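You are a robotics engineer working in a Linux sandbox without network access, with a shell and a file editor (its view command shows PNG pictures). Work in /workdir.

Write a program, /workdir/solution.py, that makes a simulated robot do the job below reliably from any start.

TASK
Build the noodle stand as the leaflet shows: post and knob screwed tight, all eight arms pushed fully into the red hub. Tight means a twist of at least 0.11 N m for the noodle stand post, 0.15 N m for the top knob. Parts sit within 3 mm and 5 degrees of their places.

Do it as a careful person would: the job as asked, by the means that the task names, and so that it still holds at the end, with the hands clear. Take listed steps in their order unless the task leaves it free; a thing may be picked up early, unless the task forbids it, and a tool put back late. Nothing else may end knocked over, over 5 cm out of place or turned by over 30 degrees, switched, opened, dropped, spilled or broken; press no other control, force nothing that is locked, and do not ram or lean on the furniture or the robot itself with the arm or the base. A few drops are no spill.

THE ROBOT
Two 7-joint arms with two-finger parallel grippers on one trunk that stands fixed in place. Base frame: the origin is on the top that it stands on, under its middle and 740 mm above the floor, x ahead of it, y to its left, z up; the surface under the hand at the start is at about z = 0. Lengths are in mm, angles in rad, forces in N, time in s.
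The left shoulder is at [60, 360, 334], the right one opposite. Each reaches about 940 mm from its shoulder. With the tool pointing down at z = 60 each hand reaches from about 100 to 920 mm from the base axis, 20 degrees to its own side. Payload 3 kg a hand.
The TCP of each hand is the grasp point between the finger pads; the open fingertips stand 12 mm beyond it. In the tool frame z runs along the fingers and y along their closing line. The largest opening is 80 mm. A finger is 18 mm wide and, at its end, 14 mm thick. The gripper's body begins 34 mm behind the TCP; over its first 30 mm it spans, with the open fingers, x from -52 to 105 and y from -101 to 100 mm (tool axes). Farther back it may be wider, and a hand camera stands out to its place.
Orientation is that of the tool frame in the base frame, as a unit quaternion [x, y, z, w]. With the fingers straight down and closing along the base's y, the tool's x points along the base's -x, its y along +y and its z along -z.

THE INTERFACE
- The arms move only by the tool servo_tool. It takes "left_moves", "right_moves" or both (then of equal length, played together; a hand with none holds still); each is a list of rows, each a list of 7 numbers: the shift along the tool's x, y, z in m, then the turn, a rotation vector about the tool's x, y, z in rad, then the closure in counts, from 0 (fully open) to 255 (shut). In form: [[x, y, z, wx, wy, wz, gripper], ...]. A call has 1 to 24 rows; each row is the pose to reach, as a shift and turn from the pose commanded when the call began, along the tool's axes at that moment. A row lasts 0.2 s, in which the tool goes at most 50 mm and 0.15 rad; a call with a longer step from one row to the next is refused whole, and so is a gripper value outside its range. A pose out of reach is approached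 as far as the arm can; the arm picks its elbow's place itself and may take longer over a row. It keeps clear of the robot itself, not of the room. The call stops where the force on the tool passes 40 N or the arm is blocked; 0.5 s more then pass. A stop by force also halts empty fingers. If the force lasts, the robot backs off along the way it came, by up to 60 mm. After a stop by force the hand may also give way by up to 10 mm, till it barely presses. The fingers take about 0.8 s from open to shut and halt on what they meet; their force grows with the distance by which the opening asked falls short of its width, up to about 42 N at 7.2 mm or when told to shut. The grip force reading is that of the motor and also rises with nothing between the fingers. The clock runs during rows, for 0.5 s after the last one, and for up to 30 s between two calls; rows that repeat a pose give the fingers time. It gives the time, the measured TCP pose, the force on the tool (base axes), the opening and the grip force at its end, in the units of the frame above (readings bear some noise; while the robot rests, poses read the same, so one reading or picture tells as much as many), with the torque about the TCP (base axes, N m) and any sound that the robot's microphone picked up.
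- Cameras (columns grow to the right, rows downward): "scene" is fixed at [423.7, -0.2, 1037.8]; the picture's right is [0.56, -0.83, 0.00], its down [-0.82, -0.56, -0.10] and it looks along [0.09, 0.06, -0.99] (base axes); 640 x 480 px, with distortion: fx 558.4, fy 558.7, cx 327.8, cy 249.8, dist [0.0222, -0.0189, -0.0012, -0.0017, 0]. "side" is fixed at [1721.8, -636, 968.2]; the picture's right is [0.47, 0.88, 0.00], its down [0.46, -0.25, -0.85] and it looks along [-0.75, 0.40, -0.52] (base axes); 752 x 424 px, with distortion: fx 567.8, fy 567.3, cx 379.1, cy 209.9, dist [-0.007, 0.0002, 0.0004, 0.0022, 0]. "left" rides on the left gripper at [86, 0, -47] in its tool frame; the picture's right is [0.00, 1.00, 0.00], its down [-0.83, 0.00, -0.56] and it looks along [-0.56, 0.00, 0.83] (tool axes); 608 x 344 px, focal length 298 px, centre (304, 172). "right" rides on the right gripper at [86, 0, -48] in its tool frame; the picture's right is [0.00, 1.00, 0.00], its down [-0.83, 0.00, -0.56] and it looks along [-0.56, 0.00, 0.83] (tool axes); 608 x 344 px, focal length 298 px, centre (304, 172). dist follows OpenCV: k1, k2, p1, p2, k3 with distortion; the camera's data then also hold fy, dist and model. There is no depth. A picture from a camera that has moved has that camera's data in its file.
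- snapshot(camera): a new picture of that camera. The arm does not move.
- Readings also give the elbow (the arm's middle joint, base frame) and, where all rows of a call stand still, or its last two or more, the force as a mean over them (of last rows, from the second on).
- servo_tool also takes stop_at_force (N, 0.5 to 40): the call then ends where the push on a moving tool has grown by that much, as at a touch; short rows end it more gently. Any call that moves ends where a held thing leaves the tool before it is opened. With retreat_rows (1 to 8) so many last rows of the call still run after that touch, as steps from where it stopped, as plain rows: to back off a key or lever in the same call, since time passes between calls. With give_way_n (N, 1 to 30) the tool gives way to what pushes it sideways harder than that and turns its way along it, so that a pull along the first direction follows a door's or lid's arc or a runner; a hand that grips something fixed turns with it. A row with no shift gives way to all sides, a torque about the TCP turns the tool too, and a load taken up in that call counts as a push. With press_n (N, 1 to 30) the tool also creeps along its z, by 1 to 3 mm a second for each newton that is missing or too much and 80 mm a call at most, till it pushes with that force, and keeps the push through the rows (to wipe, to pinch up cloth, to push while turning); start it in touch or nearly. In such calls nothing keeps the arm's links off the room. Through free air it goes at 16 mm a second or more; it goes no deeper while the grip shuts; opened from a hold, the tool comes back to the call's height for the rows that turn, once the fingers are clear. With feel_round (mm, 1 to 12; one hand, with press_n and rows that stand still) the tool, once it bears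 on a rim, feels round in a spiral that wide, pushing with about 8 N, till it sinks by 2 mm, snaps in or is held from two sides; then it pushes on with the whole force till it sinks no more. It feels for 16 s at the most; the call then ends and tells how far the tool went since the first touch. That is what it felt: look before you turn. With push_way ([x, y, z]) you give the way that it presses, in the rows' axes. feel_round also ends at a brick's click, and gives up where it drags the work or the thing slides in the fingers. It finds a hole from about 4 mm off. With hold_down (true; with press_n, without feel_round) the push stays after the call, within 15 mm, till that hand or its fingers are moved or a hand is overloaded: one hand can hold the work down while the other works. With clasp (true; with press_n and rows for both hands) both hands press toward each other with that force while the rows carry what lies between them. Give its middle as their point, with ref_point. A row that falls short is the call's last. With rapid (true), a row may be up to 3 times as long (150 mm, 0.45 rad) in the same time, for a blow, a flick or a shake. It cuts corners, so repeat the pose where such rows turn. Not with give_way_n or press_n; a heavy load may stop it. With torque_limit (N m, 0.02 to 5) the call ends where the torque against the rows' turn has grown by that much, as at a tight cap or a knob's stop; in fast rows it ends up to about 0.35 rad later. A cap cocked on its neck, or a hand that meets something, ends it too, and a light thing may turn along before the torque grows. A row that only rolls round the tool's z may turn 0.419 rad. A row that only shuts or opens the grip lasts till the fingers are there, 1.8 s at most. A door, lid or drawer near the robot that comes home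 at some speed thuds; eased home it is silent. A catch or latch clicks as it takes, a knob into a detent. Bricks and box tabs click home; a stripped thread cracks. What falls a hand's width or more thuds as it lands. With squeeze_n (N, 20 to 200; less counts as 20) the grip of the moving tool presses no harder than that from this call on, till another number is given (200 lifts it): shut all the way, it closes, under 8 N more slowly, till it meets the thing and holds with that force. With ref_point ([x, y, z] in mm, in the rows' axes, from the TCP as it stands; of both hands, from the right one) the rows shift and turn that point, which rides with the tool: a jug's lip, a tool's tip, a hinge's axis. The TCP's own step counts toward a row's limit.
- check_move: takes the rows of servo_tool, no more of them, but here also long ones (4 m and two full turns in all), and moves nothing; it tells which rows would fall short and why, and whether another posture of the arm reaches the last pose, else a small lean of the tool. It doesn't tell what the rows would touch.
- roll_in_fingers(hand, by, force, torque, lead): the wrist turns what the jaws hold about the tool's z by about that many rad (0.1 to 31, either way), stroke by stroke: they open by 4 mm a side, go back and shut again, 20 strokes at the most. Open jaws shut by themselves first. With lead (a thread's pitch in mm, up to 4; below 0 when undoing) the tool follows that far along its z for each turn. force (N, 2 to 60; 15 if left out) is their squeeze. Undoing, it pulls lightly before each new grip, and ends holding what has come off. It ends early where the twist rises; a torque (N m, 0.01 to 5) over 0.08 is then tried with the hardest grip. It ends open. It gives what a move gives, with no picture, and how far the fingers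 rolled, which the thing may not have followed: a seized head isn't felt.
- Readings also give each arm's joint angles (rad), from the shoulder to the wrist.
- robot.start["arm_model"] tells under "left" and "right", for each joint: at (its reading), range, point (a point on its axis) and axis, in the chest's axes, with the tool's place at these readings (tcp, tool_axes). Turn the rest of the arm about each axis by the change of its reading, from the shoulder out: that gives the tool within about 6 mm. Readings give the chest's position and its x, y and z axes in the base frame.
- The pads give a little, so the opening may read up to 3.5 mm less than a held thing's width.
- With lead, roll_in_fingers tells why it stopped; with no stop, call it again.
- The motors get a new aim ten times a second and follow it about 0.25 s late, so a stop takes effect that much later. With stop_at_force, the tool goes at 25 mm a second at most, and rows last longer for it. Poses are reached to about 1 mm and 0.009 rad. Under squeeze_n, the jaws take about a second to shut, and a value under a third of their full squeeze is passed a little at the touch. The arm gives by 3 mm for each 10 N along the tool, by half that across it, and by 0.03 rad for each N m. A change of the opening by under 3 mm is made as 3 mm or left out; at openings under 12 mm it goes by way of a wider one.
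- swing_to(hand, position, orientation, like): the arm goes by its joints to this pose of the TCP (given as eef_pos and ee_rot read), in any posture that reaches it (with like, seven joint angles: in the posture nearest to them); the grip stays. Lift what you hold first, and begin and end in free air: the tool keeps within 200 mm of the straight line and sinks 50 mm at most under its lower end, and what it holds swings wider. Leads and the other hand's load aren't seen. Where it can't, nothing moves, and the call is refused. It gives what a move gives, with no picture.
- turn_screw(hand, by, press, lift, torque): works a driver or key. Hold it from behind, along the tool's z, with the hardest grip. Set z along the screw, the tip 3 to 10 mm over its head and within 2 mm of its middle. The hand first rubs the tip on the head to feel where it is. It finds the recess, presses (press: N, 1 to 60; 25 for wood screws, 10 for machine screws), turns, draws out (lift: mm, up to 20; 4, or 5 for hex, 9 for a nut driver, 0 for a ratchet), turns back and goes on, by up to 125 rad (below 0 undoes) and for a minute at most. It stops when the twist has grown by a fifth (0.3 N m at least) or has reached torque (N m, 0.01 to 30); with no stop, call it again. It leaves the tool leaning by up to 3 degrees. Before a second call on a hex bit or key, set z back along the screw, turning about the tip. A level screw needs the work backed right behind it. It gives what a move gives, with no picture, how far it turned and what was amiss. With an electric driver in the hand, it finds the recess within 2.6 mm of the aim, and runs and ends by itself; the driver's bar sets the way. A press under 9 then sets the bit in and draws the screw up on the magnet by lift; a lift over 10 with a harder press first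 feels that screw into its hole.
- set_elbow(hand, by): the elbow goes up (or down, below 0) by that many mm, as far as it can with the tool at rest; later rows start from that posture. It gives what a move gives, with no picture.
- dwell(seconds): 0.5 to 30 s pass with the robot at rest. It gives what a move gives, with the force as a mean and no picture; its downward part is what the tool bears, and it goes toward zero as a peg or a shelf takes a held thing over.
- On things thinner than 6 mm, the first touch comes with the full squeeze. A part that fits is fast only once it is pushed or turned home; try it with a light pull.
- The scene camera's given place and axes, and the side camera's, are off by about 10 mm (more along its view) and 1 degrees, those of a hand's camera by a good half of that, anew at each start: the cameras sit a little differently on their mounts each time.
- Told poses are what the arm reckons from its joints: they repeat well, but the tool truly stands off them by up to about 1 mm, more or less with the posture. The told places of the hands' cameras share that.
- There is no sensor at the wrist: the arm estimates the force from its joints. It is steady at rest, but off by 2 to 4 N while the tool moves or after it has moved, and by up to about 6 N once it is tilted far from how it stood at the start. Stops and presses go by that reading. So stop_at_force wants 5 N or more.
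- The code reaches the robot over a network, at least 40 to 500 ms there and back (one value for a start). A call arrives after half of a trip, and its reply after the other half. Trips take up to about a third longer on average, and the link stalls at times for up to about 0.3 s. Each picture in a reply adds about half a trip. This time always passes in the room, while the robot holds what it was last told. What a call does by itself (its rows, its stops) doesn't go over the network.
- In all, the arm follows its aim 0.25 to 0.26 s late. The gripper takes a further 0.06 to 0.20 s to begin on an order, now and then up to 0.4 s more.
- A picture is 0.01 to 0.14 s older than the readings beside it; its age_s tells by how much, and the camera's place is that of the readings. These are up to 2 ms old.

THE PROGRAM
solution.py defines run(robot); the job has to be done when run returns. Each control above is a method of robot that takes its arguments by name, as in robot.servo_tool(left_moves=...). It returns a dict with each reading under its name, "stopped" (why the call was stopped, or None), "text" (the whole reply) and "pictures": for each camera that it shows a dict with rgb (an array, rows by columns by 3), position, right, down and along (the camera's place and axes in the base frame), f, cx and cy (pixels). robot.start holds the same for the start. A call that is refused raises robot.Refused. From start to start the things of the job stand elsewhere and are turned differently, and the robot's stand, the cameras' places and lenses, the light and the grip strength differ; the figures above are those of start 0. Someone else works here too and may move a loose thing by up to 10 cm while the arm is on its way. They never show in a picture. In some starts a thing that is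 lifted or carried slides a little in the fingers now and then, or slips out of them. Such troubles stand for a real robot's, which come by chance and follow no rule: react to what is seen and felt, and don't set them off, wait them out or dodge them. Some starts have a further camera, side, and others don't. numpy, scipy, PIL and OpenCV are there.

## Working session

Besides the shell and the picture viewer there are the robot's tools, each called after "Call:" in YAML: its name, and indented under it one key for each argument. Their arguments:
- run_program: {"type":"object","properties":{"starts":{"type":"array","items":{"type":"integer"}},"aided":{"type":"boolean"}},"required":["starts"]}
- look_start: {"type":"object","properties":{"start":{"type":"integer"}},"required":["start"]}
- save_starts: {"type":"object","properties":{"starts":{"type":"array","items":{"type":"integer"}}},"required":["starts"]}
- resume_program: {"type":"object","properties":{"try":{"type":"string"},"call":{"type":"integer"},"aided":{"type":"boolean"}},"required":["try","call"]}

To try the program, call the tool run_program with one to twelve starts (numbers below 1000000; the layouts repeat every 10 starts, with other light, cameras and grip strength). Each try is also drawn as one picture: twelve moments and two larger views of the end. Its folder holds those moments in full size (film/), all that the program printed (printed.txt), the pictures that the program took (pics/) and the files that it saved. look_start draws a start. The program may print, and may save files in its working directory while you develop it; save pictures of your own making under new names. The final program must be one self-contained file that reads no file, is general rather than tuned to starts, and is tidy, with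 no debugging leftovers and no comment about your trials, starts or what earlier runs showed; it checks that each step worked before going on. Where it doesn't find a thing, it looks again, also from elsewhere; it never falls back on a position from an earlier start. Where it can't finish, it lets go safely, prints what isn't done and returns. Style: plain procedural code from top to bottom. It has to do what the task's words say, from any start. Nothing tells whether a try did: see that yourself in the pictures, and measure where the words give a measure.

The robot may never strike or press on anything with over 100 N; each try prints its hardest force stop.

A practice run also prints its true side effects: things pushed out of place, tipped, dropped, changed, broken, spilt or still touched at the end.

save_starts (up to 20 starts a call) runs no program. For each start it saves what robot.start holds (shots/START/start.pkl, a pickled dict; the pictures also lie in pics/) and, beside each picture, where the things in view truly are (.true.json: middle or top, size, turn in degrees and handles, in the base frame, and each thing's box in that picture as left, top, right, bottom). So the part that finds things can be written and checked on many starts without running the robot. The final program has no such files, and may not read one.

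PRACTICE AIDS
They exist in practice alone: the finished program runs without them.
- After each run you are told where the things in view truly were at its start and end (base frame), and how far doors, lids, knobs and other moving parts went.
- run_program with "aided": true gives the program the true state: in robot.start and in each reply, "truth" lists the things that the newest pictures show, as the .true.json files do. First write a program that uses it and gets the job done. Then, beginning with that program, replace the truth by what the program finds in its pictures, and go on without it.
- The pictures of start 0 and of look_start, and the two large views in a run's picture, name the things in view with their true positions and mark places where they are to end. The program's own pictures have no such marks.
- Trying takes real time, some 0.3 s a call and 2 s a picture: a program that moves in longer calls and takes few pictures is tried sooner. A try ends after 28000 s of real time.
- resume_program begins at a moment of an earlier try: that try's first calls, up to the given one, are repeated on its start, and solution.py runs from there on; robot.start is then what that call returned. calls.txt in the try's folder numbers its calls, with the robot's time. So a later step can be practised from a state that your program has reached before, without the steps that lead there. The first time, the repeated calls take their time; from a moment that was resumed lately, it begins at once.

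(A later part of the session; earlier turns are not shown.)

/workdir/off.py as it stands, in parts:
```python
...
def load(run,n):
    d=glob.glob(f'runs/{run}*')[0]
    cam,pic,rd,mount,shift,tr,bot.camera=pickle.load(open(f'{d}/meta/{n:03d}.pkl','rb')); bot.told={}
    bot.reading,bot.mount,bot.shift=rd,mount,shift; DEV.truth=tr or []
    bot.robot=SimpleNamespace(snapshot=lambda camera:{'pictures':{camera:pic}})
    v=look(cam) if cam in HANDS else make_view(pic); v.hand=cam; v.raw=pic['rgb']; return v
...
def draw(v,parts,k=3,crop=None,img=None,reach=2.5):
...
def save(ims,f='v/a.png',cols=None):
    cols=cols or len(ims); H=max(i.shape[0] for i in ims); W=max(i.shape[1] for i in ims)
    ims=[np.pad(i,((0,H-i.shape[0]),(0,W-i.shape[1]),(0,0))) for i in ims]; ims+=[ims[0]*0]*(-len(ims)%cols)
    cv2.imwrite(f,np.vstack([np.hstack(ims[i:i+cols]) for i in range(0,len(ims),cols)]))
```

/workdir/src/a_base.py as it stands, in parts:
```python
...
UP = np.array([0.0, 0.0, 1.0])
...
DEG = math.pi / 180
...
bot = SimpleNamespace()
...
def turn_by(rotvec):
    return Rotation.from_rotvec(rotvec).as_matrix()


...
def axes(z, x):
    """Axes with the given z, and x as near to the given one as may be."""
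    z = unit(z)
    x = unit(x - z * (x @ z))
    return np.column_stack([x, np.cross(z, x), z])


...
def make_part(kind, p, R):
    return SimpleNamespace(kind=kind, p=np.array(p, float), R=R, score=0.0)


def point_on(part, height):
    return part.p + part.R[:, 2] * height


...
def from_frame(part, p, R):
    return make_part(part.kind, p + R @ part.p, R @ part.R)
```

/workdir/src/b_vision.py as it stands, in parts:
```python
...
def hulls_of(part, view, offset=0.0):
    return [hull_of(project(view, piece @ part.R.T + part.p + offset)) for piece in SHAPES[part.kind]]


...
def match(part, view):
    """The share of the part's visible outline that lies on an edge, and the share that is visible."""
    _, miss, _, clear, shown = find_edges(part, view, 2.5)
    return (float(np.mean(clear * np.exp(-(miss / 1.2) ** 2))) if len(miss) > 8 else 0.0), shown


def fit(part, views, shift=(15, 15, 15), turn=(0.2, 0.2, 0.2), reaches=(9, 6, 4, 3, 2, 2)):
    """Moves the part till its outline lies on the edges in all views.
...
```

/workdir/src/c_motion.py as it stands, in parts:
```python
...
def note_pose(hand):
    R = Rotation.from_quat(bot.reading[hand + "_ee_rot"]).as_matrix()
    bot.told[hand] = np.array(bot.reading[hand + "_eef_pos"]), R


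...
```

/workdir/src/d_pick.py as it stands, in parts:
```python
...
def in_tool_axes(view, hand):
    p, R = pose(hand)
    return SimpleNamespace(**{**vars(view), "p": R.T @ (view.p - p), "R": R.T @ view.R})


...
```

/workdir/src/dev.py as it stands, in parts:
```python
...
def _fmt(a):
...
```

```bash
cd /workdir && cat src/b_vision.py src/e_post.py
```

```text
# ---------------------------------------------------------------- seeing

def rings(*profile, count=48, start=0.0):
    """Corner points of a convex body of revolution, from (height, radius) pairs."""
    angle = start + np.arange(count) * 2 * math.pi / count
    return np.vstack([np.column_stack([r * np.cos(angle), r * np.sin(angle), np.full(count, float(h))])
                      for h, r in profile])


HUB_CORNER = HUB_FACE / math.cos(math.pi / 8)
SHAPES = {
    "foot": [rings((3, 83), (4.5, 85), (13.6, 85), (18, 80), (21, 60), count=96)],
    "post": [rings((-80, 11.5), (-78.5, 13), (78.7, 13), (80, 11.7))],
    "hub": [rings((-13, HUB_CORNER), (13, HUB_CORNER), count=8, start=math.pi / 8)],
    "knob": [rings((-19, 11), (-3, 11)), rings((-3, 11), (0, 14.5), (2, 16), (10, 16), (13, 15.2), (19, 8.5))],
    "arm": [rings((-84, 3.5), (-80, 6), (66, 6), count=24), rings((66, 4), (82.5, 4), (84, 2.7), count=24)],
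}
SHAPES["stand"] = SHAPES["foot"] + [SHAPES["post"][0] + (BOSS_TOP + POST_HALF) * UP]
# Least and greatest length and width of a part's patch, laid on the table.
PATCH_SIZES = {"foot": (145, 215, 140, 195), "post": (135, 200, 19, 42), "hub": (46, 100, 26, 80),
               "knob": (24, 70, 22, 46), "arm": (130, 200, 6, 19)}


def make_view(picture):
    """A picture with its colours measured against the grey of the table, and its camera."""
    rgb = picture["rgb"].astype(np.float32)
    some = cv2.blur(rgb, (5, 5))[::4, ::4].reshape(-1, 3) + 1e-3
    red, green, blue = some.T
    grey = (green > 90) & (green < 225) & (abs(red / green - 0.98) < 0.11) & (abs(blue / green - 0.94) < 0.13)
    if grey.sum() > 200:
        rgb *= 180 / np.median(some[grey], axis=0)
    red, green, blue = cv2.split(rgb)
    R = np.column_stack([picture["right"], picture["down"], picture["along"]])
    return SimpleNamespace(p=np.array(picture["position"], float), R=turn_by(turn_of(R)), f=picture["f"],
                           centre=np.array([picture["cx"], picture["cy"]]) - 0.5, rgb=rgb, hidden=[],
                           wood=green - blue + 0.15 * (red - green), red=red - 1.25 * green + 0.25 * blue)


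def remounted(view, mount):
    """The view with its camera shifted (mount[:3]) and turned (mount[3:]) along its own axes."""
    return SimpleNamespace(**{**vars(view), "p": view.p + view.R @ mount[:3], "R": view.R @ turn_by(mount[3:])})


def project(view, points):
    local = (points - view.p) @ view.R
    return local[..., :2] / np.maximum(local[..., 2:], 5.0) * view.f + view.centre


def on_level(view, pixels, z):
    rays = np.column_stack([(pixels - view.centre) / view.f, np.ones(len(pixels))]) @ view.R.T
    return view.p + rays * ((z - view.p[2]) / np.minimum(rays[:, 2:], -1e-3))


def sample(image, pixels):
    return map_coordinates(image, [pixels[..., 1], pixels[..., 0]], order=1, mode="nearest")


def hull_of(pixels):
    """The convex hull of pixels: its corners' numbers, its corners and its sides' outward normals."""
    index = cv2.convexHull(pixels.astype(np.float32), returnPoints=False)[:, 0]
    corners = pixels[index]
    sides = np.roll(corners, -1, axis=0) - corners
    normals = np.column_stack([sides[:, 1], -sides[:, 0]]) / (np.linalg.norm(sides, axis=1, keepdims=True) + 1e-9)
    return index, corners, normals


def outside(pixels, hull, margin):
    _, corners, normals = hull
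    return (pixels @ normals.T - np.sum(corners * normals, axis=1)).max(axis=1) > margin


def hulls_of(part, view, offset=0.0):
    return [hull_of(project(view, piece @ part.R.T + part.p + offset)) for piece in SHAPES[part.kind]]


def outline(part, view):
    """Points on the part's outline that the view should show, their normals, and what share they are of it."""
    hulls = hulls_of(part, view)
    points, normals, total = [], [], 0
    for piece, hull in zip(SHAPES[part.kind], hulls):
        index, corners, normal = hull
        lengths = np.linalg.norm(np.roll(corners, -1, axis=0) - corners, axis=1)
        ends = np.cumsum(lengths)
        along = np.arange(0.5, ends[-1], max(2.5, ends[-1] / 600))
        side = np.searchsorted(ends, along)
        share = (1 - (ends[side] - along) / lengths[side])[:, None]
        world = piece[index] @ part.R.T + part.p
        depth = np.maximum((world - view.p) @ view.R[:, 2], 5.0)[:, None]
        a, b = (1 - share) / depth[side], share / np.roll(depth, -1, axis=0)[side]
        point = (a * world[side] + b * np.roll(world, -1, axis=0)[side]) / (a + b)
        pixels = project(view, point)
        keep = np.ones(len(point), bool)
        for other in hulls:
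            if other is not hull:
                keep &= outside(pixels, other, 1.0)
        total += keep.sum()
        keep &= np.all((pixels > 3) & (pixels < np.array(view.wood.shape[::-1]) - 4), axis=1)
        for other in view.hidden:
            keep &= outside(pixels, other, 3.0)
        points.append(point[keep])
        normals.append(normal[side][keep])
    points = np.vstack(points)
    return points, np.vstack(normals), len(points) / max(total, 1)


def find_edges(part, view, reach):
    """Seeks the part's edge across its outline, up to reach pixels away.

    Gives the outline's points, the pixels by which the edge lies farther out, how that changes
    when a point moves, how clear each edge is (0 to 1) and the share of the outline in view.
    """
    points, normals, shown = outline(part, view)
    steps = np.arange(-reach - 1.5, reach + 1.51, 0.25)
    lines = project(view, points)[:, None] + normals[:, None] * steps[None, :, None]
    colour = view.red if part.kind == "hub" else view.wood
    fall = -4 * gaussian_filter1d(sample(colour, lines), 3, axis=1, order=1)
    peaks = (fall[:, 1:-1] >= fall[:, :-2]) & (fall[:, 1:-1] > fall[:, 2:])
    merit = np.where(peaks, fall[:, 1:-1] * np.exp(-(steps[1:-1] / reach) ** 2), -1.0)
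    row, best = np.arange(len(points)), merit.argmax(axis=1) + 1
    before, top, after = fall[row, best - 1], fall[row, best], fall[row, best + 1]
    miss = steps[best] + 0.125 * np.clip((before - after) / np.minimum(before - 2 * top + after, -1e-6), -1, 1)
    clear = np.clip((top - 1.5) / 3.5, 0, 1) * (merit[row, best - 1] > 0)
    local = (points - view.p) @ view.R
    inward = -np.sum(normals * local[:, :2], axis=1) / local[:, 2]
    slope = (np.column_stack([normals, inward]) * view.f / local[:, 2:]) @ view.R.T
    return points, miss, slope, clear, shown


def edge_weights(miss, clear, reach):
    return clear / (1 + (miss / max(0.4, reach / 3)) ** 2)


def match(part, view):
    """The share of the part's visible outline that lies on an edge, and the share that is visible."""
    _, miss, _, clear, shown = find_edges(part, view, 2.5)
    return (float(np.mean(clear * np.exp(-(miss / 1.2) ** 2))) if len(miss) > 8 else 0.0), shown


def fit(part, views, shift=(15, 15, 15), turn=(0.2, 0.2, 0.2), reaches=(9, 6, 4, 3, 2, 2)):
    """Moves the part till its outline lies on the edges in all views.

    shift and turn tell how far off the given pose may be, along and about the base's axes.
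    """
    stiffness = np.diag(4 / (np.concatenate([shift, turn]) + 1e-5) ** 2)
    moved, fitted = np.zeros(6), make_part(part.kind, part.p, part.R)
    for reach in reaches:
        normal, pull = stiffness.copy(), -stiffness @ moved
        for view in views:
            points, miss, slope, clear, _ = find_edges(fitted, view, reach)
            J = np.hstack([slope, np.cross(points - fitted.p, slope)])
            weighted = J.T * edge_weights(miss, clear, reach)
            normal += weighted @ J
            pull += weighted @ miss
        moved += np.linalg.solve(normal, pull)
        fitted = make_part(part.kind, part.p + moved[:3], turn_by(moved[3:]) @ part.R)
    fitted.score = min(match(fitted, view)[0] for view in views)
    return fitted


LEVEL = (0, 0, 0.3)


def patches(view, kind):
    """Middles and long directions of the patches that have about the part's colour and size."""
    colour = cv2.GaussianBlur(view.red if kind == "hub" else view.wood, (0, 0), 0.7)
    shortest, longest, narrowest, widest = PATCH_SIZES[kind]
    found = []
    for level in (36, 48) if kind == "hub" else (29, 23, 36, 44):
        mask = colour > level
        if kind == "hub":
            mask &= view.wood < 0.45 * view.red
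        for contour in cv2.findContours(mask.astype(np.uint8), cv2.RETR_LIST, cv2.CHAIN_APPROX_NONE)[0]:
            if len(contour) < 20:
                continue
            rim = on_level(view, contour[:, 0].astype(float), 24.0)[:, :2].astype(np.float32)
            (x, y), (length, width), angle = cv2.minAreaRect(rim)
            if length < width:
                length, width, angle = width, length, angle + 90
            middle = np.array([x, y, 0.0])
            if (shortest < length < longest and narrowest < width < widest
                    and cv2.contourArea(rim) > 0.55 * length * width
                    and all(np.linalg.norm(middle - other) > 8 for other, _ in found)):
                found.append((middle, angle * DEG))
    return found


def brass_is_at_bottom(post, view):
    """Brass is far less blue than wood."""
    facing = axes(post.R[:, 2], view.p - post.p)
    band = np.array([(13 * math.cos(a), 13 * math.sin(a), h) for a in np.linspace(-0.9, 0.9, 9) for h in (69, 73, 77)])
    blueness = []
    for end in (-1, 1):
        pixels = project(view, (band * (1, 1, end)) @ facing.T + post.p)
        blueness.append(np.median(sample(view.rgb[..., 2], pixels) / (sample(view.rgb[..., 1], pixels) + 1)))
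    return blueness[0] < blueness[1]


def best_pose(kind, middle, direction, views):
    """Tries the ways in which a part may rest on the patch of the first view and gives the one that fits best."""
    def at(z):
        return on_level(views[0], project(views[0], middle + 24 * UP)[None], z)[0]

    def lying(azimuth):
        return axes(toward(azimuth), UP)

    if kind == "foot":
        guesses = [(make_part(kind, at(11) - 11 * UP, np.eye(3)), (0, 0, 0))]
    elif kind in ("arm", "post"):
        guesses = [(make_part(kind, at(24), lying(direction + a)), (0.05, 0.05, 0.1)) for a in (0, math.pi)]
    elif kind == "hub":
        guesses = [(make_part(kind, at(20), axes(UP, toward(a * DEG))), LEVEL) for a in (0, 15, 30)]
        guesses += [(make_part(kind, at(33), lying(direction + a * DEG)), LEVEL) for a in range(0, 180, 30)]
    else:
        guesses = [(make_part(kind, at(24), axes(z, toward(0))), (0, 0, 0)) for z in (UP, -UP)]
        guesses += [(make_part(kind, at(20), lying(a * DEG)), (0.1, 0.1, 0.3)) for a in range(0, 360, 45)]
    fits = []
    for guess, turn in guesses:
        first = fit(guess, views[:1], (15, 15, 3), turn, (12, 8, 5, 3))
        fits.append(fit(first, views, (20, 20, 20), turn, (12, 9, 6, 4, 3, 2, 2)))
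    part = max(fits, key=lambda one: one.score)
    if kind == "post" and not brass_is_at_bottom(part, views[0]):
        part.R = part.R * (1, -1, -1)
    return part


def detect(kind, views, least_score=0.55):
    """All parts of a kind that rest on the table or on low things and show in all views."""
    found = []
    for middle, direction in patches(views[0], kind):
        part = best_pose(kind, middle, direction, views)
        if part.score > least_score and -25 < part.p[2] < 70:
            found.append(part)
    found.sort(key=lambda part: -part.score)
    return [part for n, part in enumerate(found) if all(np.linalg.norm(part.p - q.p) > 9 for q in found[:n])]


# ---------------------------------------------------------------- watching the stand

def on_stand(kind, z):
    return make_part(kind, flat(bot.stand.p) + z * UP, np.eye(3))


def offsets(spacing, radius):
    """Level offsets that cover a disc, ring by ring from its middle."""
    yield np.zeros(3)
    for ring in range(1, int(radius / spacing) + 1):
        for n in range(6 * ring):
            yield ring * spacing * toward((n + 0.5) * 60 * DEG / ring)


def see_stand(view, radius=12):
    """Measures the stand by its foot, its foot and post, or its hub, seeking up to radius from where it was."""
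    was, best = bot.stand, None
    spacing = 14 * np.linalg.norm(was.p - view.p) / view.f
    for offset in offsets(spacing, radius):
        hidden = hulls_of(on_stand("knob", KNOB_MIDDLE), view, offset) if "knob" in bot.placed else []
        shown = SimpleNamespace(**{**vars(view), "hidden": view.hidden + hidden})
        for turn in (0, 15, -15) if was.kind == "hub" else (0,):
            guess = make_part(was.kind, was.p + offset, turn_by(turn * DEG * UP) @ was.R)
            seen = fit(guess, [shown], (spacing, spacing, 0.3), LEVEL if was.kind == "hub" else (0, 0, 0),
                       (14, 9, 6, 4, 3, 2, 2))
            best = seen if best is None or seen.score > best.score else best
        if best.score > 0.7:
            break
    dbg("stand", best)
    if best.score < 0.45:
        raise Setback("the stand is not where it was")
    yaw = azimuth_of(was.R[:, 0])
    best.R = axes(UP, toward(yaw + wrap(azimuth_of(best.R[:, 0]) - yaw, 45 * DEG)))
    best.p[2] = was.p[2]
    bot.stand = best


def look_over(hand, turn=90):
    """Looks down on the whole stand from the hand's side and measures it."""
    target = flat(bot.stand.p) + (HUB_MIDDLE if "post" in bot.placed else 120) * UP
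    go_over(hand, *look_pose(target, outward(hand, target) + SIDE[hand] * (turn + 45) * DEG, 56 * DEG, 330))
    view = look(hand)
    see_stand(view, 120)
    return view


def height_error(hand, kind, z):
    """How far a part on the stand sits above its place, from two sides; None if it is not there."""
    views = [look_over(hand, turn) for turn in (40, 130)]
    seen = fit(on_stand(kind, z), views, (2, 2, 10), LEVEL if kind == "hub" else (0, 0, 0))
    dbg("height", seen, seen.p[2] - z)
    truth(kind)
    return seen.p[2] - z if seen.score > 0.3 else None


# ---------------------------------------------------------------- post, hub and knob

def turn_about(hand, point, angle, step, **options):
    """Turns the tool clockwise about the vertical through a point and tells why it stopped, if it did."""
    p, R = aim(hand)
    count = math.ceil(abs(angle) / step - 1e-6)
    turns = [-UP * angle * (n + 1) / count for n in range(count)]
    rows = [(*(R.T @ (turn_by(turn) - np.eye(3)) @ (p - point)), *(R.T @ turn)) for turn in turns]
    return play(hand, rows, **options)


def downward(hand, force):
    """The options with which a leaning tool presses straight down."""
    return {"press_n": force, "push_way": (aim(hand)[1].T @ -UP).tolist()}


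def lower_onto(hand, half, stud_top):
    """Slides the held part, whose bottom lies half below its middle, a little way over the stud."""
    kind = bot.held[hand].kind
    R = pointing_down(own_side(hand) if kind == "hub" else wrist_middle(hand, bot.stand.p) + 140 * DEG)

    def over(height, offset=np.zeros(3)):
        return carry_pose(hand, flat(bot.stand.p + offset) + (stud_top + half + height) * UP, UP, R)

    def see_below():
        view = look(hand)
        view.hidden += hulls_of(carried(hand), view)
        see_stand(view, 30)

    go_over(hand, *over(25), z=over(25)[0][2])
    see_below()
    for offset in [np.zeros(3), *offsets(1.2, 2.5)]:
        see_held(hand)
        move(hand, *over(8, offset))
        see_below()
        move(hand, *over(2.5, offset))
        play(hand, [STILL] * 12, **downward(hand, 6))
        check_grip(hand, kind)
        bottom = point_on(carried(hand), -half)
        dbg("peck", offset, bottom - flat(bot.stand.p))
        if bottom[2] < stud_top - 3.2:
            return
        rise(hand, over(14)[0][2])
    raise Setback(f"the {kind} does not go over the stud")


def level_tool(hand):
    return pointing_down(azimuth_of(aim(hand)[1][:, 0]))


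def roll(hand, angle, step, **options):
    count = min(24, math.ceil(abs(angle) / step))
    return play(hand, [(0, 0, 0, 0, 0, angle * (n + 1) / count) for n in range(count)], **options)


def let_go_of_twist(hand):
    """Opens the fingers and gives the twist that they bore; the arm rests, so its reading's error drops out."""
    twist = bot.reading[hand + "_wrist_torque"][2]
    let_go(hand, opening(hand) + 12)
    return twist - bot.reading[hand + "_wrist_torque"][2]


def start_thread(hand):
    """Turns the held part onto its stud and lets go; gives the height at which to grip it again."""
    kind = bot.held[hand].kind
    for _ in range(2):
        turn_about(hand, from_frame(bot.held[hand], *aim(hand)).p, min(2.8, roll_left(hand, 1)), 0.14,
                   **downward(hand, 6))
    bot.stand.p[:2] = carried(hand).p[:2]
    dbg("started", carried(hand))
    let_go_of_twist(hand)
    bot.placed.add(kind)
    return pose(hand)[0][2] + 1.5


def screw_home(hand, kind, z):
    """Turns a part, stroke by stroke with the open hand round it, till it bears a tight thread's twist."""
    twist = 0.0
    for _ in range(18):
        near = twist > 0.08
        move(hand, flat(bot.stand.p) + (z + 4) * UP, level_tool(hand))
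        roll(hand, -min(1.2 if near else 6, roll_left(hand, -1)), 0.35)
        move(hand, flat(bot.stand.p) + z * UP, level_tool(hand))
        grip(hand, 0)
        check_grip(hand, kind)
        if near or roll(hand, roll_left(hand, 1) - 0.3, 0.2, press_n=9, torque_limit=0.4):
            roll(hand, 0.2, 0.02, press_n=13)
        bot.stand.p[:2] = pose(hand)[0][:2]
        z = max(z - 1.0, pose(hand)[0][2] + 0.5)
        twist = let_go_of_twist(hand)
        dbg("twist", twist)
        if twist > 0.21:
            rise(hand, CLEAR_Z)
            return
    raise Setback(f"the {kind} does not get tight")


def screw_on(kind, half, middle, stud_top, grip_z):
    """Mounts the post or the knob; one that already sits on its stud is only screwed on."""
    hand = "left"
    error = height_error(hand, kind, middle) if kind in bot.placed else None
    if error is None:
        bot.placed.discard(kind)
        hand = fetch(kind)
        lower_onto(hand, half, stud_top)
        z = start_thread(hand)
    else:
        z = grip_z + max(error, 0) + 1.5
        set_opening(hand, 60)
        go_over(hand, flat(bot.stand.p) + (z + 4) * UP, pointing_down(wrist_middle(hand, bot.stand.p)))
    screw_home(hand, kind, z)
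    error = height_error(hand, kind, middle)
    if error is None or error > 2.5:
        raise Setback(f"the {kind} is not screwed down")


def mount_post():
    screw_on("post", POST_HALF, BOSS_TOP + POST_HALF, FOOT_STUD_TOP, POST_TOP + POST_STUD - PALM)
    bot.stand.kind = "stand"


def mount_hub():
    hand = "left"
    if "hub" not in bot.placed:
        hand = fetch("hub")
        lower_onto(hand, HUB_HALF, POST_TOP + POST_STUD)
        p, R = aim(hand)
        travel(hand, p + (HUB_MIDDLE + 3 - carried(hand).p[2]) * UP, R, step=4, stop_at_force=7)
        play(hand, [STILL] * 6, **downward(hand, 6))
        let_go(hand, 76)
        bot.placed.add("hub")
        rise(hand, CLEAR_Z)
    error = height_error(hand, "hub", HUB_MIDDLE)
    if error is None:
        bot.placed.discard("hub")
    if error is None or error > 2.5:
        raise Setback("the hub does not sit on the post")
    bot.stand = on_stand("hub", HUB_MIDDLE)


def mount_knob():
    screw_on("knob", KNOB_HALF, KNOB_MIDDLE, POST_TOP + POST_STUD, KNOB_HEAD)
```

```bash
cd /workdir && cat src/dev.py off.py t7.py build.py res.sh sm.sh exp/full.py; ls runs | tail -12; nproc
```

```text
# ================================================================ development only
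import pickle, os, sys, time, traceback
np.set_printoptions(precision=2, suppress=True, linewidth=170)
DEV = SimpleNamespace(calls=0, truth={}, t0=0, views=[])


LOG = open("log.txt", "w", buffering=1)


def log(*args):
    print(*args, file=LOG)


def _fmt(a):
    if isinstance(a, SimpleNamespace) and hasattr(a, "kind"):
        return f"<{a.kind} {np.round(a.p, 1).tolist()} " + (f"yaw{azimuth_of(a.R[:, 0]) / DEG:.1f}" if a.kind == "hub" and a.R[2, 2] > .999 else f"z{np.round(a.R[:, 2], 3).tolist()}") + f" s{a.score:.2f}>"
    if isinstance(a, (list, tuple)):
        return "[" + ", ".join(map(_fmt, a)) + "]"
    if isinstance(a, float):
        return f"{a:.3f}"
    return str(a)


def dbg(*args):
    log(f"@{DEV.calls}", *map(_fmt, args))


def truth(*names):
    for t in DEV.truth:
        if any(n in t["name"] for n in names):
            log("      truth", t["name"], t["centre"], t["yaw"], t["tilt"], t["foot_top_z"])


class Spy:
    def __init__(self, robot):
        self._r, self.start, self.Refused = robot, robot.start, robot.Refused

    def __getattr__(self, name):
        def call(**kw):
            r = getattr(self._r, name)(**kw)
            DEV.calls += 1
            DEV.truth = r.get("truth", DEV.truth)
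            if name == "snapshot":
                pic = r["pictures"][kw["camera"]]
                log(f"   {DEV.calls} snap {kw['camera']}")
                os.makedirs("meta", exist_ok=True)
                pickle.dump((kw["camera"], pic, {k: v for k, v in bot.reading.items() if k not in ("pictures", "truth", "arm_model")},
                             dict(bot.mount), dict(bot.shift), r.get("truth"), dict(bot.camera)), open(f"meta/{DEV.calls:03d}.pkl", "wb")) if KEEP_VIEWS else None
            elif "time_s" in r:
                for h in HANDS:
                    if h + "_moves" in kw or kw.get("hand") == h or name == "dwell":
                        extra = [l for l in r["text"].split("\n") if l and not l.startswith(("left_", "right_", "chest", "time_s", "left joints", "right joints"))]
                        opts = {k: v for k, v in kw.items() if not k.endswith("_moves") and k not in ("push_way", "position", "orientation", "like")} if name == "servo_tool" else name
                        log(f"   {DEV.calls} {r['time_s']} {h[0]}{len(kw.get(h + '_moves', []))} {r[h + '_eef_pos']} F{r[h + '_contact_force']} T{r[h + '_wrist_torque']}"
                              f" w{r[h + '_gripper_width']} q{r[h + '_joint angles'][2]},{r[h + '_joint angles'][6]}", opts or "", "|", " / ".join(extra)[:330])
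            return r
        return call


def checkpoint(tag):
    state = {k: v for k, v in vars(bot).items() if k not in ("robot", "reading")}
    pickle.dump((state, DEV.calls, bot.robot.start["arm_model"]), open(f"state_{tag}.pkl", "wb"))
    dbg("CHECKPOINT", tag)


def restore(robot, path):
    state, DEV.calls, model = pickle.load(open(path, "rb"))
    vars(bot).update(state)
    bot.robot = Spy(robot)
    bot.robot.start = {**robot.start, "arm_model": model}
    bot.reading = robot.start
    if "left_eef_pos" not in robot.start:
        bot.reading = bot.robot.dwell(seconds=0.5)
        DEV.calls -= 1


KEEP_VIEWS = True


def inserted():
    hub = [t for t in DEV.truth if 'hub' in t['name']]
    if not hub:
        return
    c, out = np.array(hub[0]['centre']), []
    for t in DEV.truth:
        if 'drying' in t['name'] and t['centre'][2] > 100:
            d = np.array(t['centre']) - c
            out.append(f"az{azimuth_of(d) / DEG:.1f} r{np.hypot(*d[:2]):.1f} z{t['centre'][2]:.0f} t{t['tilt']}")
    log("      ARMS hub", c, hub[0]['yaw'], hub[0]['tilt'], "|", "; ".join(out))


def in_truth(hand):
    p, R = pose(hand)
    near = [t for t in DEV.truth if bot.held[hand].kind in t['name'].replace('arm hub', 'hub') and np.linalg.norm(t['centre'] - p) < 110]
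    near.sort(key=lambda t: np.linalg.norm(t['centre'] - carried(hand).p))
    return f"TRUE {np.round(R.T @ (near[0]['centre'] - p), 1)} t{near[0]['tilt']}" if near else ""


def resume(robot, path, first):
    restore(robot, path)
    build(first)
"""offline helpers: from off import *"""
import glob,pickle,os,sys
os.chdir('/workdir')
for f in sorted(glob.glob('/workdir/src/[a-z]_*.py')): exec(open(f).read())
_cwd=os.getcwd(); os.makedirs('/tmp/offl',exist_ok=True); os.chdir('/tmp/offl'); exec(open('/workdir/src/dev.py').read()); os.chdir(_cwd)
log=print
def load(run,n):
    d=glob.glob(f'runs/{run}*')[0]
    cam,pic,rd,mount,shift,tr,bot.camera=pickle.load(open(f'{d}/meta/{n:03d}.pkl','rb')); bot.told={}
    bot.reading,bot.mount,bot.shift=rd,mount,shift; DEV.truth=tr or []
    bot.robot=SimpleNamespace(snapshot=lambda camera:{'pictures':{camera:pic}})
    v=look(cam) if cam in HANDS else make_view(pic); v.hand=cam; v.raw=pic['rgb']; return v
def in_tool(v):
    p,R=pose(v.hand); return SimpleNamespace(**{**vars(v),'p':R.T@(v.p-p),'R':R.T@v.R})
def draw(v,parts,k=3,crop=None,img=None,reach=2.5):
    im=cv2.resize(np.ascontiguousarray(v.raw[...,::-1]) if img is None else np.clip(img*3+60,0,255).astype(np.uint8)[...,None].repeat(3,2),None,fx=k,fy=k,interpolation=cv2.INTER_CUBIC)
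    for part in parts:
        pts,miss,sl,clear,_=find_edges(part,v,reach)
        for q,m,c in zip(project(v,pts),miss,clear):
            col=(0,255,0) if abs(m)<.6 and c>.5 else (0,255,255) if c>.5 else (255,0,0)
            cv2.circle(im,tuple(np.round((q+.5)*k-.5).astype(int).tolist()),1,col,-1)
    for h in v.hidden: cv2.polylines(im,[np.round((h[1]+.5)*k).astype(np.int32)],True,(255,0,255),1)
    if crop: im=im[crop[1]*k:crop[3]*k,crop[0]*k:crop[2]*k]
    return im
def save(ims,f='v/a.png',cols=None):
    cols=cols or len(ims); H=max(i.shape[0] for i in ims); W=max(i.shape[1] for i in ims)
    ims=[np.pad(i,((0,H-i.shape[0]),(0,W-i.shape[1]),(0,0))) for i in ims]; ims+=[ims[0]*0]*(-len(ims)%cols)
    cv2.imwrite(f,np.vstack([np.hstack(ims[i:i+cols]) for i in range(0,len(ims),cols)]))
from off import *
import re
def dbg(*a): pass
def gap_of(seated, view, way):
    side = fit(seated,[view],(2,2,.3),(0.003,0.003,0.04))
    side.p -= way*((side.p-seated.p)@way)
    pts,miss,slope,clear,_=find_edges(side,view,6)
    rate=slope@way
    end=((pts-side.p)@side.R[:,2]<-ARM_HALF+1)&(clear>.5)&(rate>0.35*view.f/np.linalg.norm(side.p-view.p))
    return (np.median(miss[end]/rate[end]) if end.sum()>=1 else np.nan), end.sum()
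for run in ('032','033_start4'):
    L=open(glob.glob(f'runs/{run}*')[0]+'/log.txt').read().split('\n')
    cs=[i for i,l in enumerate(L) if ' count ' in l][-3:]
    for i in cs:
        ns=[int(l.split()[0]) for l in L[:i] if ' snap ' in l][-2:]
        st=[l for l in L[:i] if ' stand <' in l][-1]
        p=eval(re.search(r'\[.*?\]',st).group()); yaw=float(re.search(r'yaw(\S+)',st).group(1))
        bot.stand=make_part('hub',[p[0],p[1],199],axes(UP,toward(yaw*DEG))); bot.placed={'knob'}
        print(run,ns)
        for n in ns:
            v=load(run,n); see_stand(v); out=[]
            for hole in range(8):
                way = toward(hole_azimuth(hole)); axis = unit(0.04 * UP - way)
                seated = make_part("arm", bot.stand.p + HUB_FACE * way - (ARM_HALF - TENON) * axis, axes(axis, UP))
                g,c=gap_of(seated,v,way); out.append(f"{g:5.1f}/{c}")
            print('  ',*out)
v=load('033_start4',ns[0]); w=load('033_start4',ns[1])
save([np.ascontiguousarray(v.raw[...,::-1]),np.ascontiguousarray(w.raw[...,::-1])])
"""build.py dev EXPFILE | final"""
import sys,glob,re
parts=sorted(glob.glob('/workdir/src/[a-z]_*.py'))
text='\n'.join(open(f).read().rstrip('\n')+'\n' for f in parts)
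if sys.argv[1]=='dev':
    text+=open('/workdir/src/dev.py').read()+'\n\n'+open(sys.argv[2]).read()
else:
    text=''.join(l for l in text.splitlines(True) if not re.match(r'\s*(dbg|truth|checkpoint|inserted)\(',l))
open('/workdir/solution.py','w').write(text)
compile(text,'solution.py','exec'); print(len(text.splitlines()),'lines')
#!/bin/bash
# res.sh RUN STEP : build a resume from checkpoint STEP of RUN
d=$(ls -d /workdir/runs/$1*)
cat > /workdir/exp/res.py <<E
def run(robot):
    resume(robot, "$d/state_$2.pkl", $2)
E
cd /workdir && python3 build.py dev exp/res.py; basename $d; grep "CHECKPOINT $2\$" $d/log.txt
#!/bin/bash
# sm.sh RUN : one-line summaries
for d in /workdir/runs/$1*; do echo "== $(basename $d) last: $(grep CHECKPOINT $d/log.txt | tail -1)  pecks $(grep -c ' peck ' $d/log.txt) entries $(grep -c ' entered ' $d/log.txt) pushes $(grep -c ' pushed ' $d/log.txt) butts $(grep -c ' butt' $d/log.txt)"
grep -E "SETBACK|refused" $d/log.txt | cut -c1-${2:-170} | head -8
grep ARMS $d/log.txt | tail -1 | sed -e 's/az[-0-9.]* //g' -e 's/ *ARMS//'; done
def run(robot):
    wake(Spy(robot))
    build()
024_start0
025_start0
026_start0
027_start3
028_start0
029_start0
030_start0
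031_start3
032_start3
033_start0
033_start4
033_start8
2
```

```bash
cd /workdir && ls; ls shots | head -30; python3 - <<'E'
import json
for s in range(10):
    t=json.load(open(f'shots/{s}/pics/000_scene.true.json'))
    t=t if isinstance(t,list) else t.get('things',t)
    print(s,'; '.join(f"{x['name'][-14:]} {[round(v) for v in x['centre']]} y{x['yaw']} t{x['tilt']}" for x in t if not 'drying' in x['name']))
    print('   arms',[[round(v) for v in x['centre'][:2]] for x in t if 'drying' in x['name']])
E
```

```text
__pycache__
build.py
c1.py
exp
lg.sh
lib0.py
lib1.py
m1.py
m2.py
m3.py
m4.py
mont.py
off.py
pics
res.sh
runs
shots
sm.sh
solution.py
src
src_bak1
start0
t1.py
t2.py
t3.py
t4.py
t5.py
t6.py
t7.py
tab.py
v
vis0.py
x4.npy
0
1
10
11
12
13
14
15
16
17
18
19
2
3
4
5
6
7
8
9Traceback (most recent call last):
  File "<stdin>", line 5, in <module>
  File "<stdin>", line 5, in <genexpr>
KeyError: 'yaw'
```

View /workdir/start0/pics/000_scene.png

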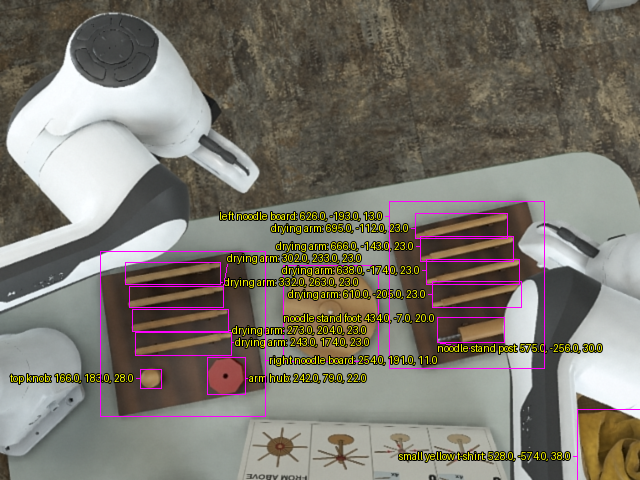

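```bash
cd /workdir && python3 - <<'E'
import json,glob
for s in range(10):
    seen={}
    for f in glob.glob(f'shots/{s}/pics/000_*.true.json'):
        t=json.load(open(f))
        t=t if isinstance(t,list) else t.get('things',t)
        for x in t:
            if 'centre' in x: seen[(x['name'],tuple(round(v/5) for v in x['centre']))]=x
    t=list(seen.values())
    print(s,'; '.join(f"{x['name'][-10:]} {[round(v) for v in x['centre']]}" for x in t if not 'drying' in x['name']))
    print('   arms',sorted([round(v) for v in x['centre'][:2]] for x in t if 'drying' in x['name']))
E
sed -n '/^@220 CHECK/,$p' runs/033_start0/log.txt | grep '^@' | head -40 | cut -c1-220
```

```text
0 stand foot [434, -7, 20]; arm hub [242, 79, 22]; stand post [575, -256, 30]; top knob [166, 183, 28]; odle board [626, -193, 13]; odle board [254, 191, 11]; ow t-shirt [528, -574, 38]
   arms [[243, 174], [273, 204], [302, 233], [332, 263], [610, -205], [638, -174], [666, -143], [695, -112]]
1 stand foot [466, 20, 20]; arm hub [204, 63, 22]; stand post [576, -247, 30]; top knob [117, 148, 28]; nd leaflet [344, -260, 133]; odle board [626, -183, 13]
   arms [[238, 168], [268, 198], [298, 227], [328, 257], [610, -195], [638, -164], [666, -133], [694, -102]]
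2 stand foot [572, -129, 20]; arm hub [404, 126, 22]; stand post [440, -398, 30]; top knob [418, 270, 28]; odle board [513, 152, 11]; odle board [521, -395, 13]; nd leaflet [218, -46, 133]
   arms [[493, 148], [501, -390], [535, 148], [543, -391], [577, 148], [585, -392], [619, 148], [627, -393]]
3 stand foot [475, -120, 20]; arm hub [427, 85, 22]; stand post [422, -387, 30]; top knob [409, 176, 28]; odle board [515, 155, 11]; odle board [503, -380, 13]; nd leaflet [186, -11, 133]
   arms [[483, -376], [495, 151], [525, -375], [537, 151], [567, -374], [579, 151], [609, -372], [621, 151]]
4 stand foot [488, -119, 20]; arm hub [397, 48, 22]; stand post [432, -385, 30]; top knob [321, 201, 19]; odle board [515, 155, 11]; odle board [512, -373, 13]
   arms [[492, -371], [495, 151], [534, -367], [537, 151], [576, -364], [579, 151], [618, -361], [621, 151]]
5 stand foot [508, -111, 20]; arm hub [346, 123, 22]; stand post [384, -380, 30]; top knob [389, 232, 28]; odle board [465, -375, 13]; odle board [465, 155, 11]
   arms [[445, -371], [445, 151], [487, -371], [487, 151], [529, -371], [529, 151], [571, -371], [571, 151]]
6 stand foot [501, -105, 20]; arm hub [437, 129, 22]; stand post [433, -389, 30]; top knob [449, 223, 28]; odle board [515, 155, 11]; odle board [514, -389, 13]; nd leaflet [210, -11, 133]
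   arms [[494, -384], [495, 151], [536, -387], [537, 151], [578, -390], [579, 151], [620, -393], [621, 151]]
7 stand foot [523, -104, 20]; arm hub [390, 76, 22]; stand post [439, -381, 30]; top knob [430, 238, 28]; odle board [513, 158, 11]; odle board [520, -380, 13]; nd leaflet [203, -37, 133]
   arms [[492, 155], [500, -375], [534, 154], [542, -376], [576, 153], [584, -378], [618, 152], [626, -380]]
8 stand foot [572, -128, 20]; arm hub [430, -10, 22]; stand post [438, -432, 30]; top knob [674, 152, 19]; odle board [515, 105, 11]; odle board [519, -430, 13]
   arms [[495, 101], [499, -425], [537, 101], [541, -427], [579, 101], [583, -428], [621, 101], [625, -430]]
9 stand foot [582, -100, 20]; arm hub [437, 113, 22]; stand post [434, -380, 30]; top knob [455, 219, 28]; odle board [515, 155, 11]; odle board [515, -375, 13]
   arms [[495, -371], [495, 151], [537, -371], [537, 151], [579, -371], [579, 151], [621, -371], [621, 151]]
@220 CHECKPOINT 4
@225 seek [239.5  180.59  24.  ] [<arm [243.0, 174.8, 22.3] z[0.703, -0.711, -0.01] s0.97>, <arm [272.6, 205.0, 22.3] z[0.706, -0.708, -0.005] s0.97>, <arm [302.6, 234.8, 22.6] z[0.706, -0.708, -0.005] s0.97>, <arm [332.
@230 take 120 <arm [242.6, 174.1, 20.9] z[0.705, -0.709, -0.002] s0.82>
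@232 take 45 <arm [242.9, 173.8, 21.9] z[0.706, -0.708, 0.006] s0.84>
@236 SETBACK mount_arm the left hand does not hold the arm
@243 stand <hub [440.0, -7.9, 199.0] yaw-4.3 s0.97>
@251 seek [270.3  210.46  24.  ] [<arm [332.6, 264.9, 22.9] z[0.707, -0.707, -0.005] s0.96>, <arm [302.7, 235.1, 22.6] z[0.707, -0.708, -0.006] s0.96>, <arm [243.0, 175.2, 22.2] z[0.705, -0.709, -0.009] s0.95>, <arm [272
@256 take 120 <arm [272.9, 204.6, 22.0] z[0.71, -0.705, 0.003] s0.92>
@258 take 45 <arm [272.8, 204.1, 22.0] z[0.709, -0.705, 0.008] s0.69>
@262 SETBACK mount_arm the left hand does not hold the arm
@269 stand <hub [440.0, -8.2, 199.0] yaw-4.3 s0.97>
@277 seek [300.55 240.94  24.  ] [<arm [303.3, 236.2, 23.4] z[0.709, -0.705, -0.004] s0.97>, <arm [333.1, 266.0, 23.6] z[0.708, -0.706, -0.008] s0.96>, <arm [273.6, 206.0, 22.8] z[0.708, -0.706, -0.008] s0.95>, <arm [243
@282 take 120 <arm [302.8, 235.0, 21.3] z[0.711, -0.704, 0.0] s0.85>
@284 take 45 <arm [302.6, 235.0, 22.2] z[0.712, -0.702, 0.013] s0.78>
@288 SETBACK mount_arm the left hand does not hold the arm
@295 stand <hub [439.8, -8.0, 199.0] yaw-4.0 s0.96>
@303 seek [331.06 271.02  24.  ] [<arm [332.2, 265.9, 21.7] z[0.706, -0.708, -0.015] s0.95>, <arm [302.3, 235.4, 21.2] z[0.704, -0.71, -0.016] s0.94>, <arm [271.9, 205.2, 20.4] z[0.703, -0.711, -0.015] s0.86>, <arm [242.
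@308 take 120 <arm [332.6, 265.5, 21.8] z[0.711, -0.703, 0.001] s0.95>
@310 take 45 <arm [332.5, 265.1, 22.2] z[0.712, -0.702, 0.012] s0.80>
@314 SETBACK mount_arm the left hand does not hold the arm
@321 stand <hub [439.8, -7.8, 199.0] yaw-4.4 s0.97>
@329 seek [ 641.45 -178.53   24.  ] [<arm [693.9, -112.1, 22.4] z[-0.731, 0.682, -0.006] s0.95>, <arm [608.5, -205.6, 23.9] z[-0.734, 0.679, -0.006] s0.88>, <arm [665.4, -143.8, 23.8] z[-0.731, 0.682, -0.005] s0.88>, <ar
@334 take 120 <arm [637.4, -174.3, 23.1] z[-0.735, 0.678, 0.001] s0.86>
@336 take 45 <arm [637.6, -174.4, 23.5] z[-0.735, 0.678, -0.003] s0.84>
@342 held <arm [-35.6, 0.0, -0.2] z[-1.0, -0.0, 0.002] s0.00> -> <arm [-35.2, -0.7, -1.2] z[-1.0, 0.006, -0.007] s0.88> TRUE [-35.2  -1.6   0.3] t90
@344 stand <hub [439.8, -8.2, 199.0] yaw-4.2 s0.96>
@346 stand <hub [439.7, -8.1, 199.0] yaw-3.8 s0.93>
@346   hole 0 [0.040, 0.100] -4.451
@346   hole 1 [0.000, 0.020] 0.684
@346   hole 2 [0.020, 0.060] 0.184
@346   hole 3 [0.020, 0.130] 0.498
@346   hole 4 [0.060, 0.160] 1.773
@346   hole 5 [0.050, 0.070] -0.998
@346   hole 6 [0.010, 0.020] 0.574
@346   hole 7 [0.000, 0.100] -3.636
@346 count [[0, 0.070, -4.500], [1, 0.010, 0.700], [2, 0.040, 0.200], [3, 0.070, 0.500], [4, 0.110, 1.800], [5, 0.060, -1.000], [6, 0.010, 0.600], [7, 0.050, -3.600]]
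@349 stand <hub [440.0, -9.0, 199.3] yaw-4.2 s0.88>
@353 stand <hub [440.4, -8.3, 199.0] yaw-4.2 s0.96>
@353   hole 7 [0.140] 0.087
@358 stand <hub [440.6, -8.0, 199.0] yaw-4.1 s0.97>
```

```bash
cd /workdir && grep -n "SETBACK" runs/033_start4/log.txt | head -3; n=$(grep -n "SETBACK" runs/033_start4/log.txt | head -1 | cut -d: -f1); sed -n "$((n-42)),${n}p" runs/033_start4/log.txt | cut -c1-200
```

```text
386:@288 SETBACK mount_arm the arm is not seen in the right hand
1262:@775 SETBACK finish_arms the stand's arms are not as they were
1304:@791 SETBACK finish_arms the stand's arms are not as they were
@263 count [[0, 0.040, 0.100], [1, 0.010, -0.000], [2, 0.090, 1.900], [3, 0.050, -2.200], [4, 0.030, -0.100], [5, 0.010, -0.000], [6, 0.320, -0.200], [7, 0.050, 5.500]]
      ARMS hub [ 490. -117.  199.] -44.0 0 | 
   264 456.4 l0 [491.2, -116.5, 319.7] F[1.3, 0.7, 1.4] T[-0.07, 0.02, 0.1] w55.9 q0.047,-3.135 swing_to | 
   265 457.7 l2 [490.4, -117.0, 266.0] F[-0.4, 0.3, 1.9] T[-0.15, 0.03, 0.07] w69.9 q0.056,-3.122  | 
   266 snap left
@266 stand <hub [490.6, -116.7, 199.2] yaw0.8 s0.95>
   267 458.9 l1 [490.6, -117.0, 237.4] F[0.6, 0.7, 0.7] T[-0.13, 0.05, 0.1] w69.9 q0.061,-3.117  | 
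   268 461.0 l7 [490.2, -117.1, 237.7] F[0.4, -0.3, 1.0] T[0.19, 0.05, -0.25] w69.9 q-0.094,-3.03  | 
   269 462.6 l1 [490.4, -116.9, 236.9] F[-2.1, -1.3, 1.0] T[0.21, -0.08, -0.17] w30.4 q-0.094,-3.032  | 
   270 snap left
@270 stand <hub [490.9, -116.6, 199.0] yaw0.7 s0.96>
@270   hole 7 [0.020] 0.002
   271 463.8 r1 [496.4, -444.6, 69.7] F[-0.4, -0.7, 0.2] T[-0.05, 0.03, 0.05] w11.0 q-0.127,-1.906  | 
   272 465.5 r5 [496.1, -444.3, 253.4] F[0.7, 0.6, -0.3] T[-0.09, 0.12, 0.05] w11.0 q-0.161,-1.801  | 
   273 467.4 r6 [608.1, -286.4, 253.7] F[-0.5, -0.5, 0.5] T[-0.08, 0.05, 0.06] w11.0 q-0.016,-2.217  | 
   274 468.5 r2 [608.2, -286.8, 199.5] F[0.5, -1.5, 0.4] T[0.12, 0.12, 0.04] w11.0 q-0.012,-2.215  | 
   275 snap left
@275 stand <hub [490.9, -116.5, 199.0] yaw0.7 s0.97>
   276 469.9 r2 [660.6, -233.6, 198.3] F[-0.8, 0.3, 1.4] T[-0.13, 0.03, 0.1] w11.0 q-0.026,-2.138  | 
   277 snap left
@277 stand <hub [491.0, -116.5, 199.0] yaw0.7 s0.97>
@277 held <arm [-36.9, -0.1, -0.3] z[-1.0, 0.005, -0.024] s0.84> -> <arm [-39.1, 0.6, -0.3] z[-0.999, -0.0, 0.04] s0.66> TRUE [-38.5   1.4   2.8] t86
   278 471.4 r2 [607.6, -232.6, 197.0] F[0.8, -0.1, 0.8] T[-0.01, 0.22, 0.06] w11.0 q0.005,-2.176  | 
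   279 snap left
@279 stand <hub [491.0, -116.6, 199.0] yaw0.8 s0.97>
@279 held <arm [-39.1, 0.6, -0.3] z[-0.999, -0.0, 0.04] s0.66> -> <arm [-39.1, 0.9, 0.1] z[-0.999, -0.004, 0.035] s0.66> TRUE [-37.6   2.1   2.9] t90
@279 front [ 29.25 -27.42   0.1 ]
   280 473.4 r1 [603.1, -228.5, 197.7] F[-0.1, -0.1, 0.5] T[0.02, 0.11, 0.06] w11.0 q0.271,-2.117  | 
   281 476.0 r11 [598.1, -223.1, 197.9] F[-0.4, -0.1, -0.1] T[0.0, 0.0, 0.08] w11.0 q0.525,-2.044 {'stop_at_force': 7} | stopped in row 9 (right hand): the force on the tool changed by as much as was 
@281 entered 26.654
   282 476.9 r1 [611.6, -235.8, 196.4] F[-0.4, 1.0, 0.7] T[-0.25, 0.07, 0.1] w11.0 q0.51,-2.063  | 
   283 478.0 r2 [610.7, -287.5, 197.3] F[0.2, -0.5, 1.0] T[0.02, 0.15, 0.05] w11.0 q0.483,-2.168  | 
   284 snap left
@284 stand <hub [490.0, -116.0, 199.0] yaw0.7 s0.96>
   285 479.4 r2 [662.5, -232.0, 197.3] F[-0.7, -0.4, 0.0] T[-0.02, -0.03, 0.05] w11.0 q0.475,-2.039  | 
   286 snap left
@286 stand <hub [490.0, -115.9, 199.0] yaw0.7 s0.96>
@286 held <arm [-39.1, 0.9, 0.1] z[-0.999, -0.004, 0.035] s0.66> -> <arm [-37.7, 1.9, 0.8] z[-0.999, 0.002, 0.051] s0.66> TRUE [-37.8   2.8   3. ] t90
   287 480.9 r2 [606.0, -230.5, 196.7] F[1.1, 0.0, 0.8] T[-0.08, 0.14, 0.08] w11.0 q0.515,-2.054  | 
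   288 snap left
@288 stand <hub [489.9, -115.9, 199.0] yaw0.7 s0.97>
@288 held <arm [-37.7, 1.9, 0.8] z[-0.999, 0.002, 0.051] s0.66> -> <arm [-37.6, 0.9, 3.8] z[-1.0, 0.013, 0.013] s0.40> TRUE [-38.5   1.6   2.9] t90
@288 SETBACK mount_arm the arm is not seen in the right hand
```

```bash
cd /workdir && cat > t8.py <<'E'
from off import *
def tv(run,n,hand):
    v=load(run,n); d=glob.glob(f'runs/{run}*')[0]
    bot.told[hand]=None; note_pose(hand)
    v.hidden += hulls_of(make_part('foot',[490.9,-116.6,0],np.eye(3)),v)
    w=in_tool_axes(v,hand); return w
vs=[tv('033_start4',n,'right') for n in (275,277,279)]
held=make_part('arm',[-36.9,-.1,-.3],axes([-1,.005,-.024],UP))
ims=[]
for tip in (0,4,-4,8,-8):
  for k in (2,3):
    guess=from_frame(held,np.zeros(3),turn_by((0,tip*DEG,0)))
    s=fit(guess,vs[:k],(4,3,4),(0.02,.1,.02),(14,10,7,5,3,2,2))
    print(tip,k,_fmt(s),[round(match(s,v)[0],2) for v in vs[:k]], np.round(point_on(s,84),1))
    if tip==4 and k==3: ims=[draw(v,[s],3,(100,0,500,200)) for v in vs]
save(ims,cols=1)
E
sed -i 's/^from off import \*/from off import *\nfrom off import _fmt/' t8.py; python3 t8.py
```

```text
0 2 <arm [-39.1, 0.6, -0.3] z[-0.999, 0.0, 0.04] s0.65> [0.65, 0.85] [-123.     0.6    3.1]
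0 3 <arm [-38.9, 0.9, 0.2] z[-0.999, -0.004, 0.034] s0.67> [0.67, 0.77, 0.72] [-122.8    0.6    3. ]
4 2 <arm [-39.1, 0.6, -0.2] z[-0.999, 0.0, 0.039] s0.65> [0.65, 0.85] [-123.     0.6    3.1]
4 3 <arm [-39.0, 0.9, 0.3] z[-0.999, -0.004, 0.033] s0.66> [0.66, 0.78, 0.72] [-123.     0.6    3. ]
-4 2 <arm [-38.3, 0.6, -0.5] z[-0.999, -0.0, 0.042] s0.68> [0.68, 0.79] [-122.3    0.6    3. ]
-4 3 <arm [-37.4, 1.0, 0.1] z[-0.999, -0.004, 0.033] s0.65> [0.65, 0.7, 0.74] [-121.3    0.6    2.9]
8 2 <arm [-39.1, 0.6, -0.1] z[-0.999, 0.0, 0.039] s0.65> [0.65, 0.85] [-123.     0.6    3.1]
8 3 <arm [-39.0, 0.9, 0.3] z[-0.999, -0.004, 0.032] s0.65> [0.65, 0.77, 0.73] [-122.9    0.6    3. ]
-8 2 <arm [-32.7, 0.6, -0.4] z[-0.999, -0.0, 0.033] s0.60> [0.6, 0.68] [-116.7    0.6    2.4]
-8 3 <arm [-31.5, 1.0, 0.6] z[-1.0, -0.003, 0.016] s0.52> [0.52, 0.61, 0.71] [-115.5    0.7    1.9]
```

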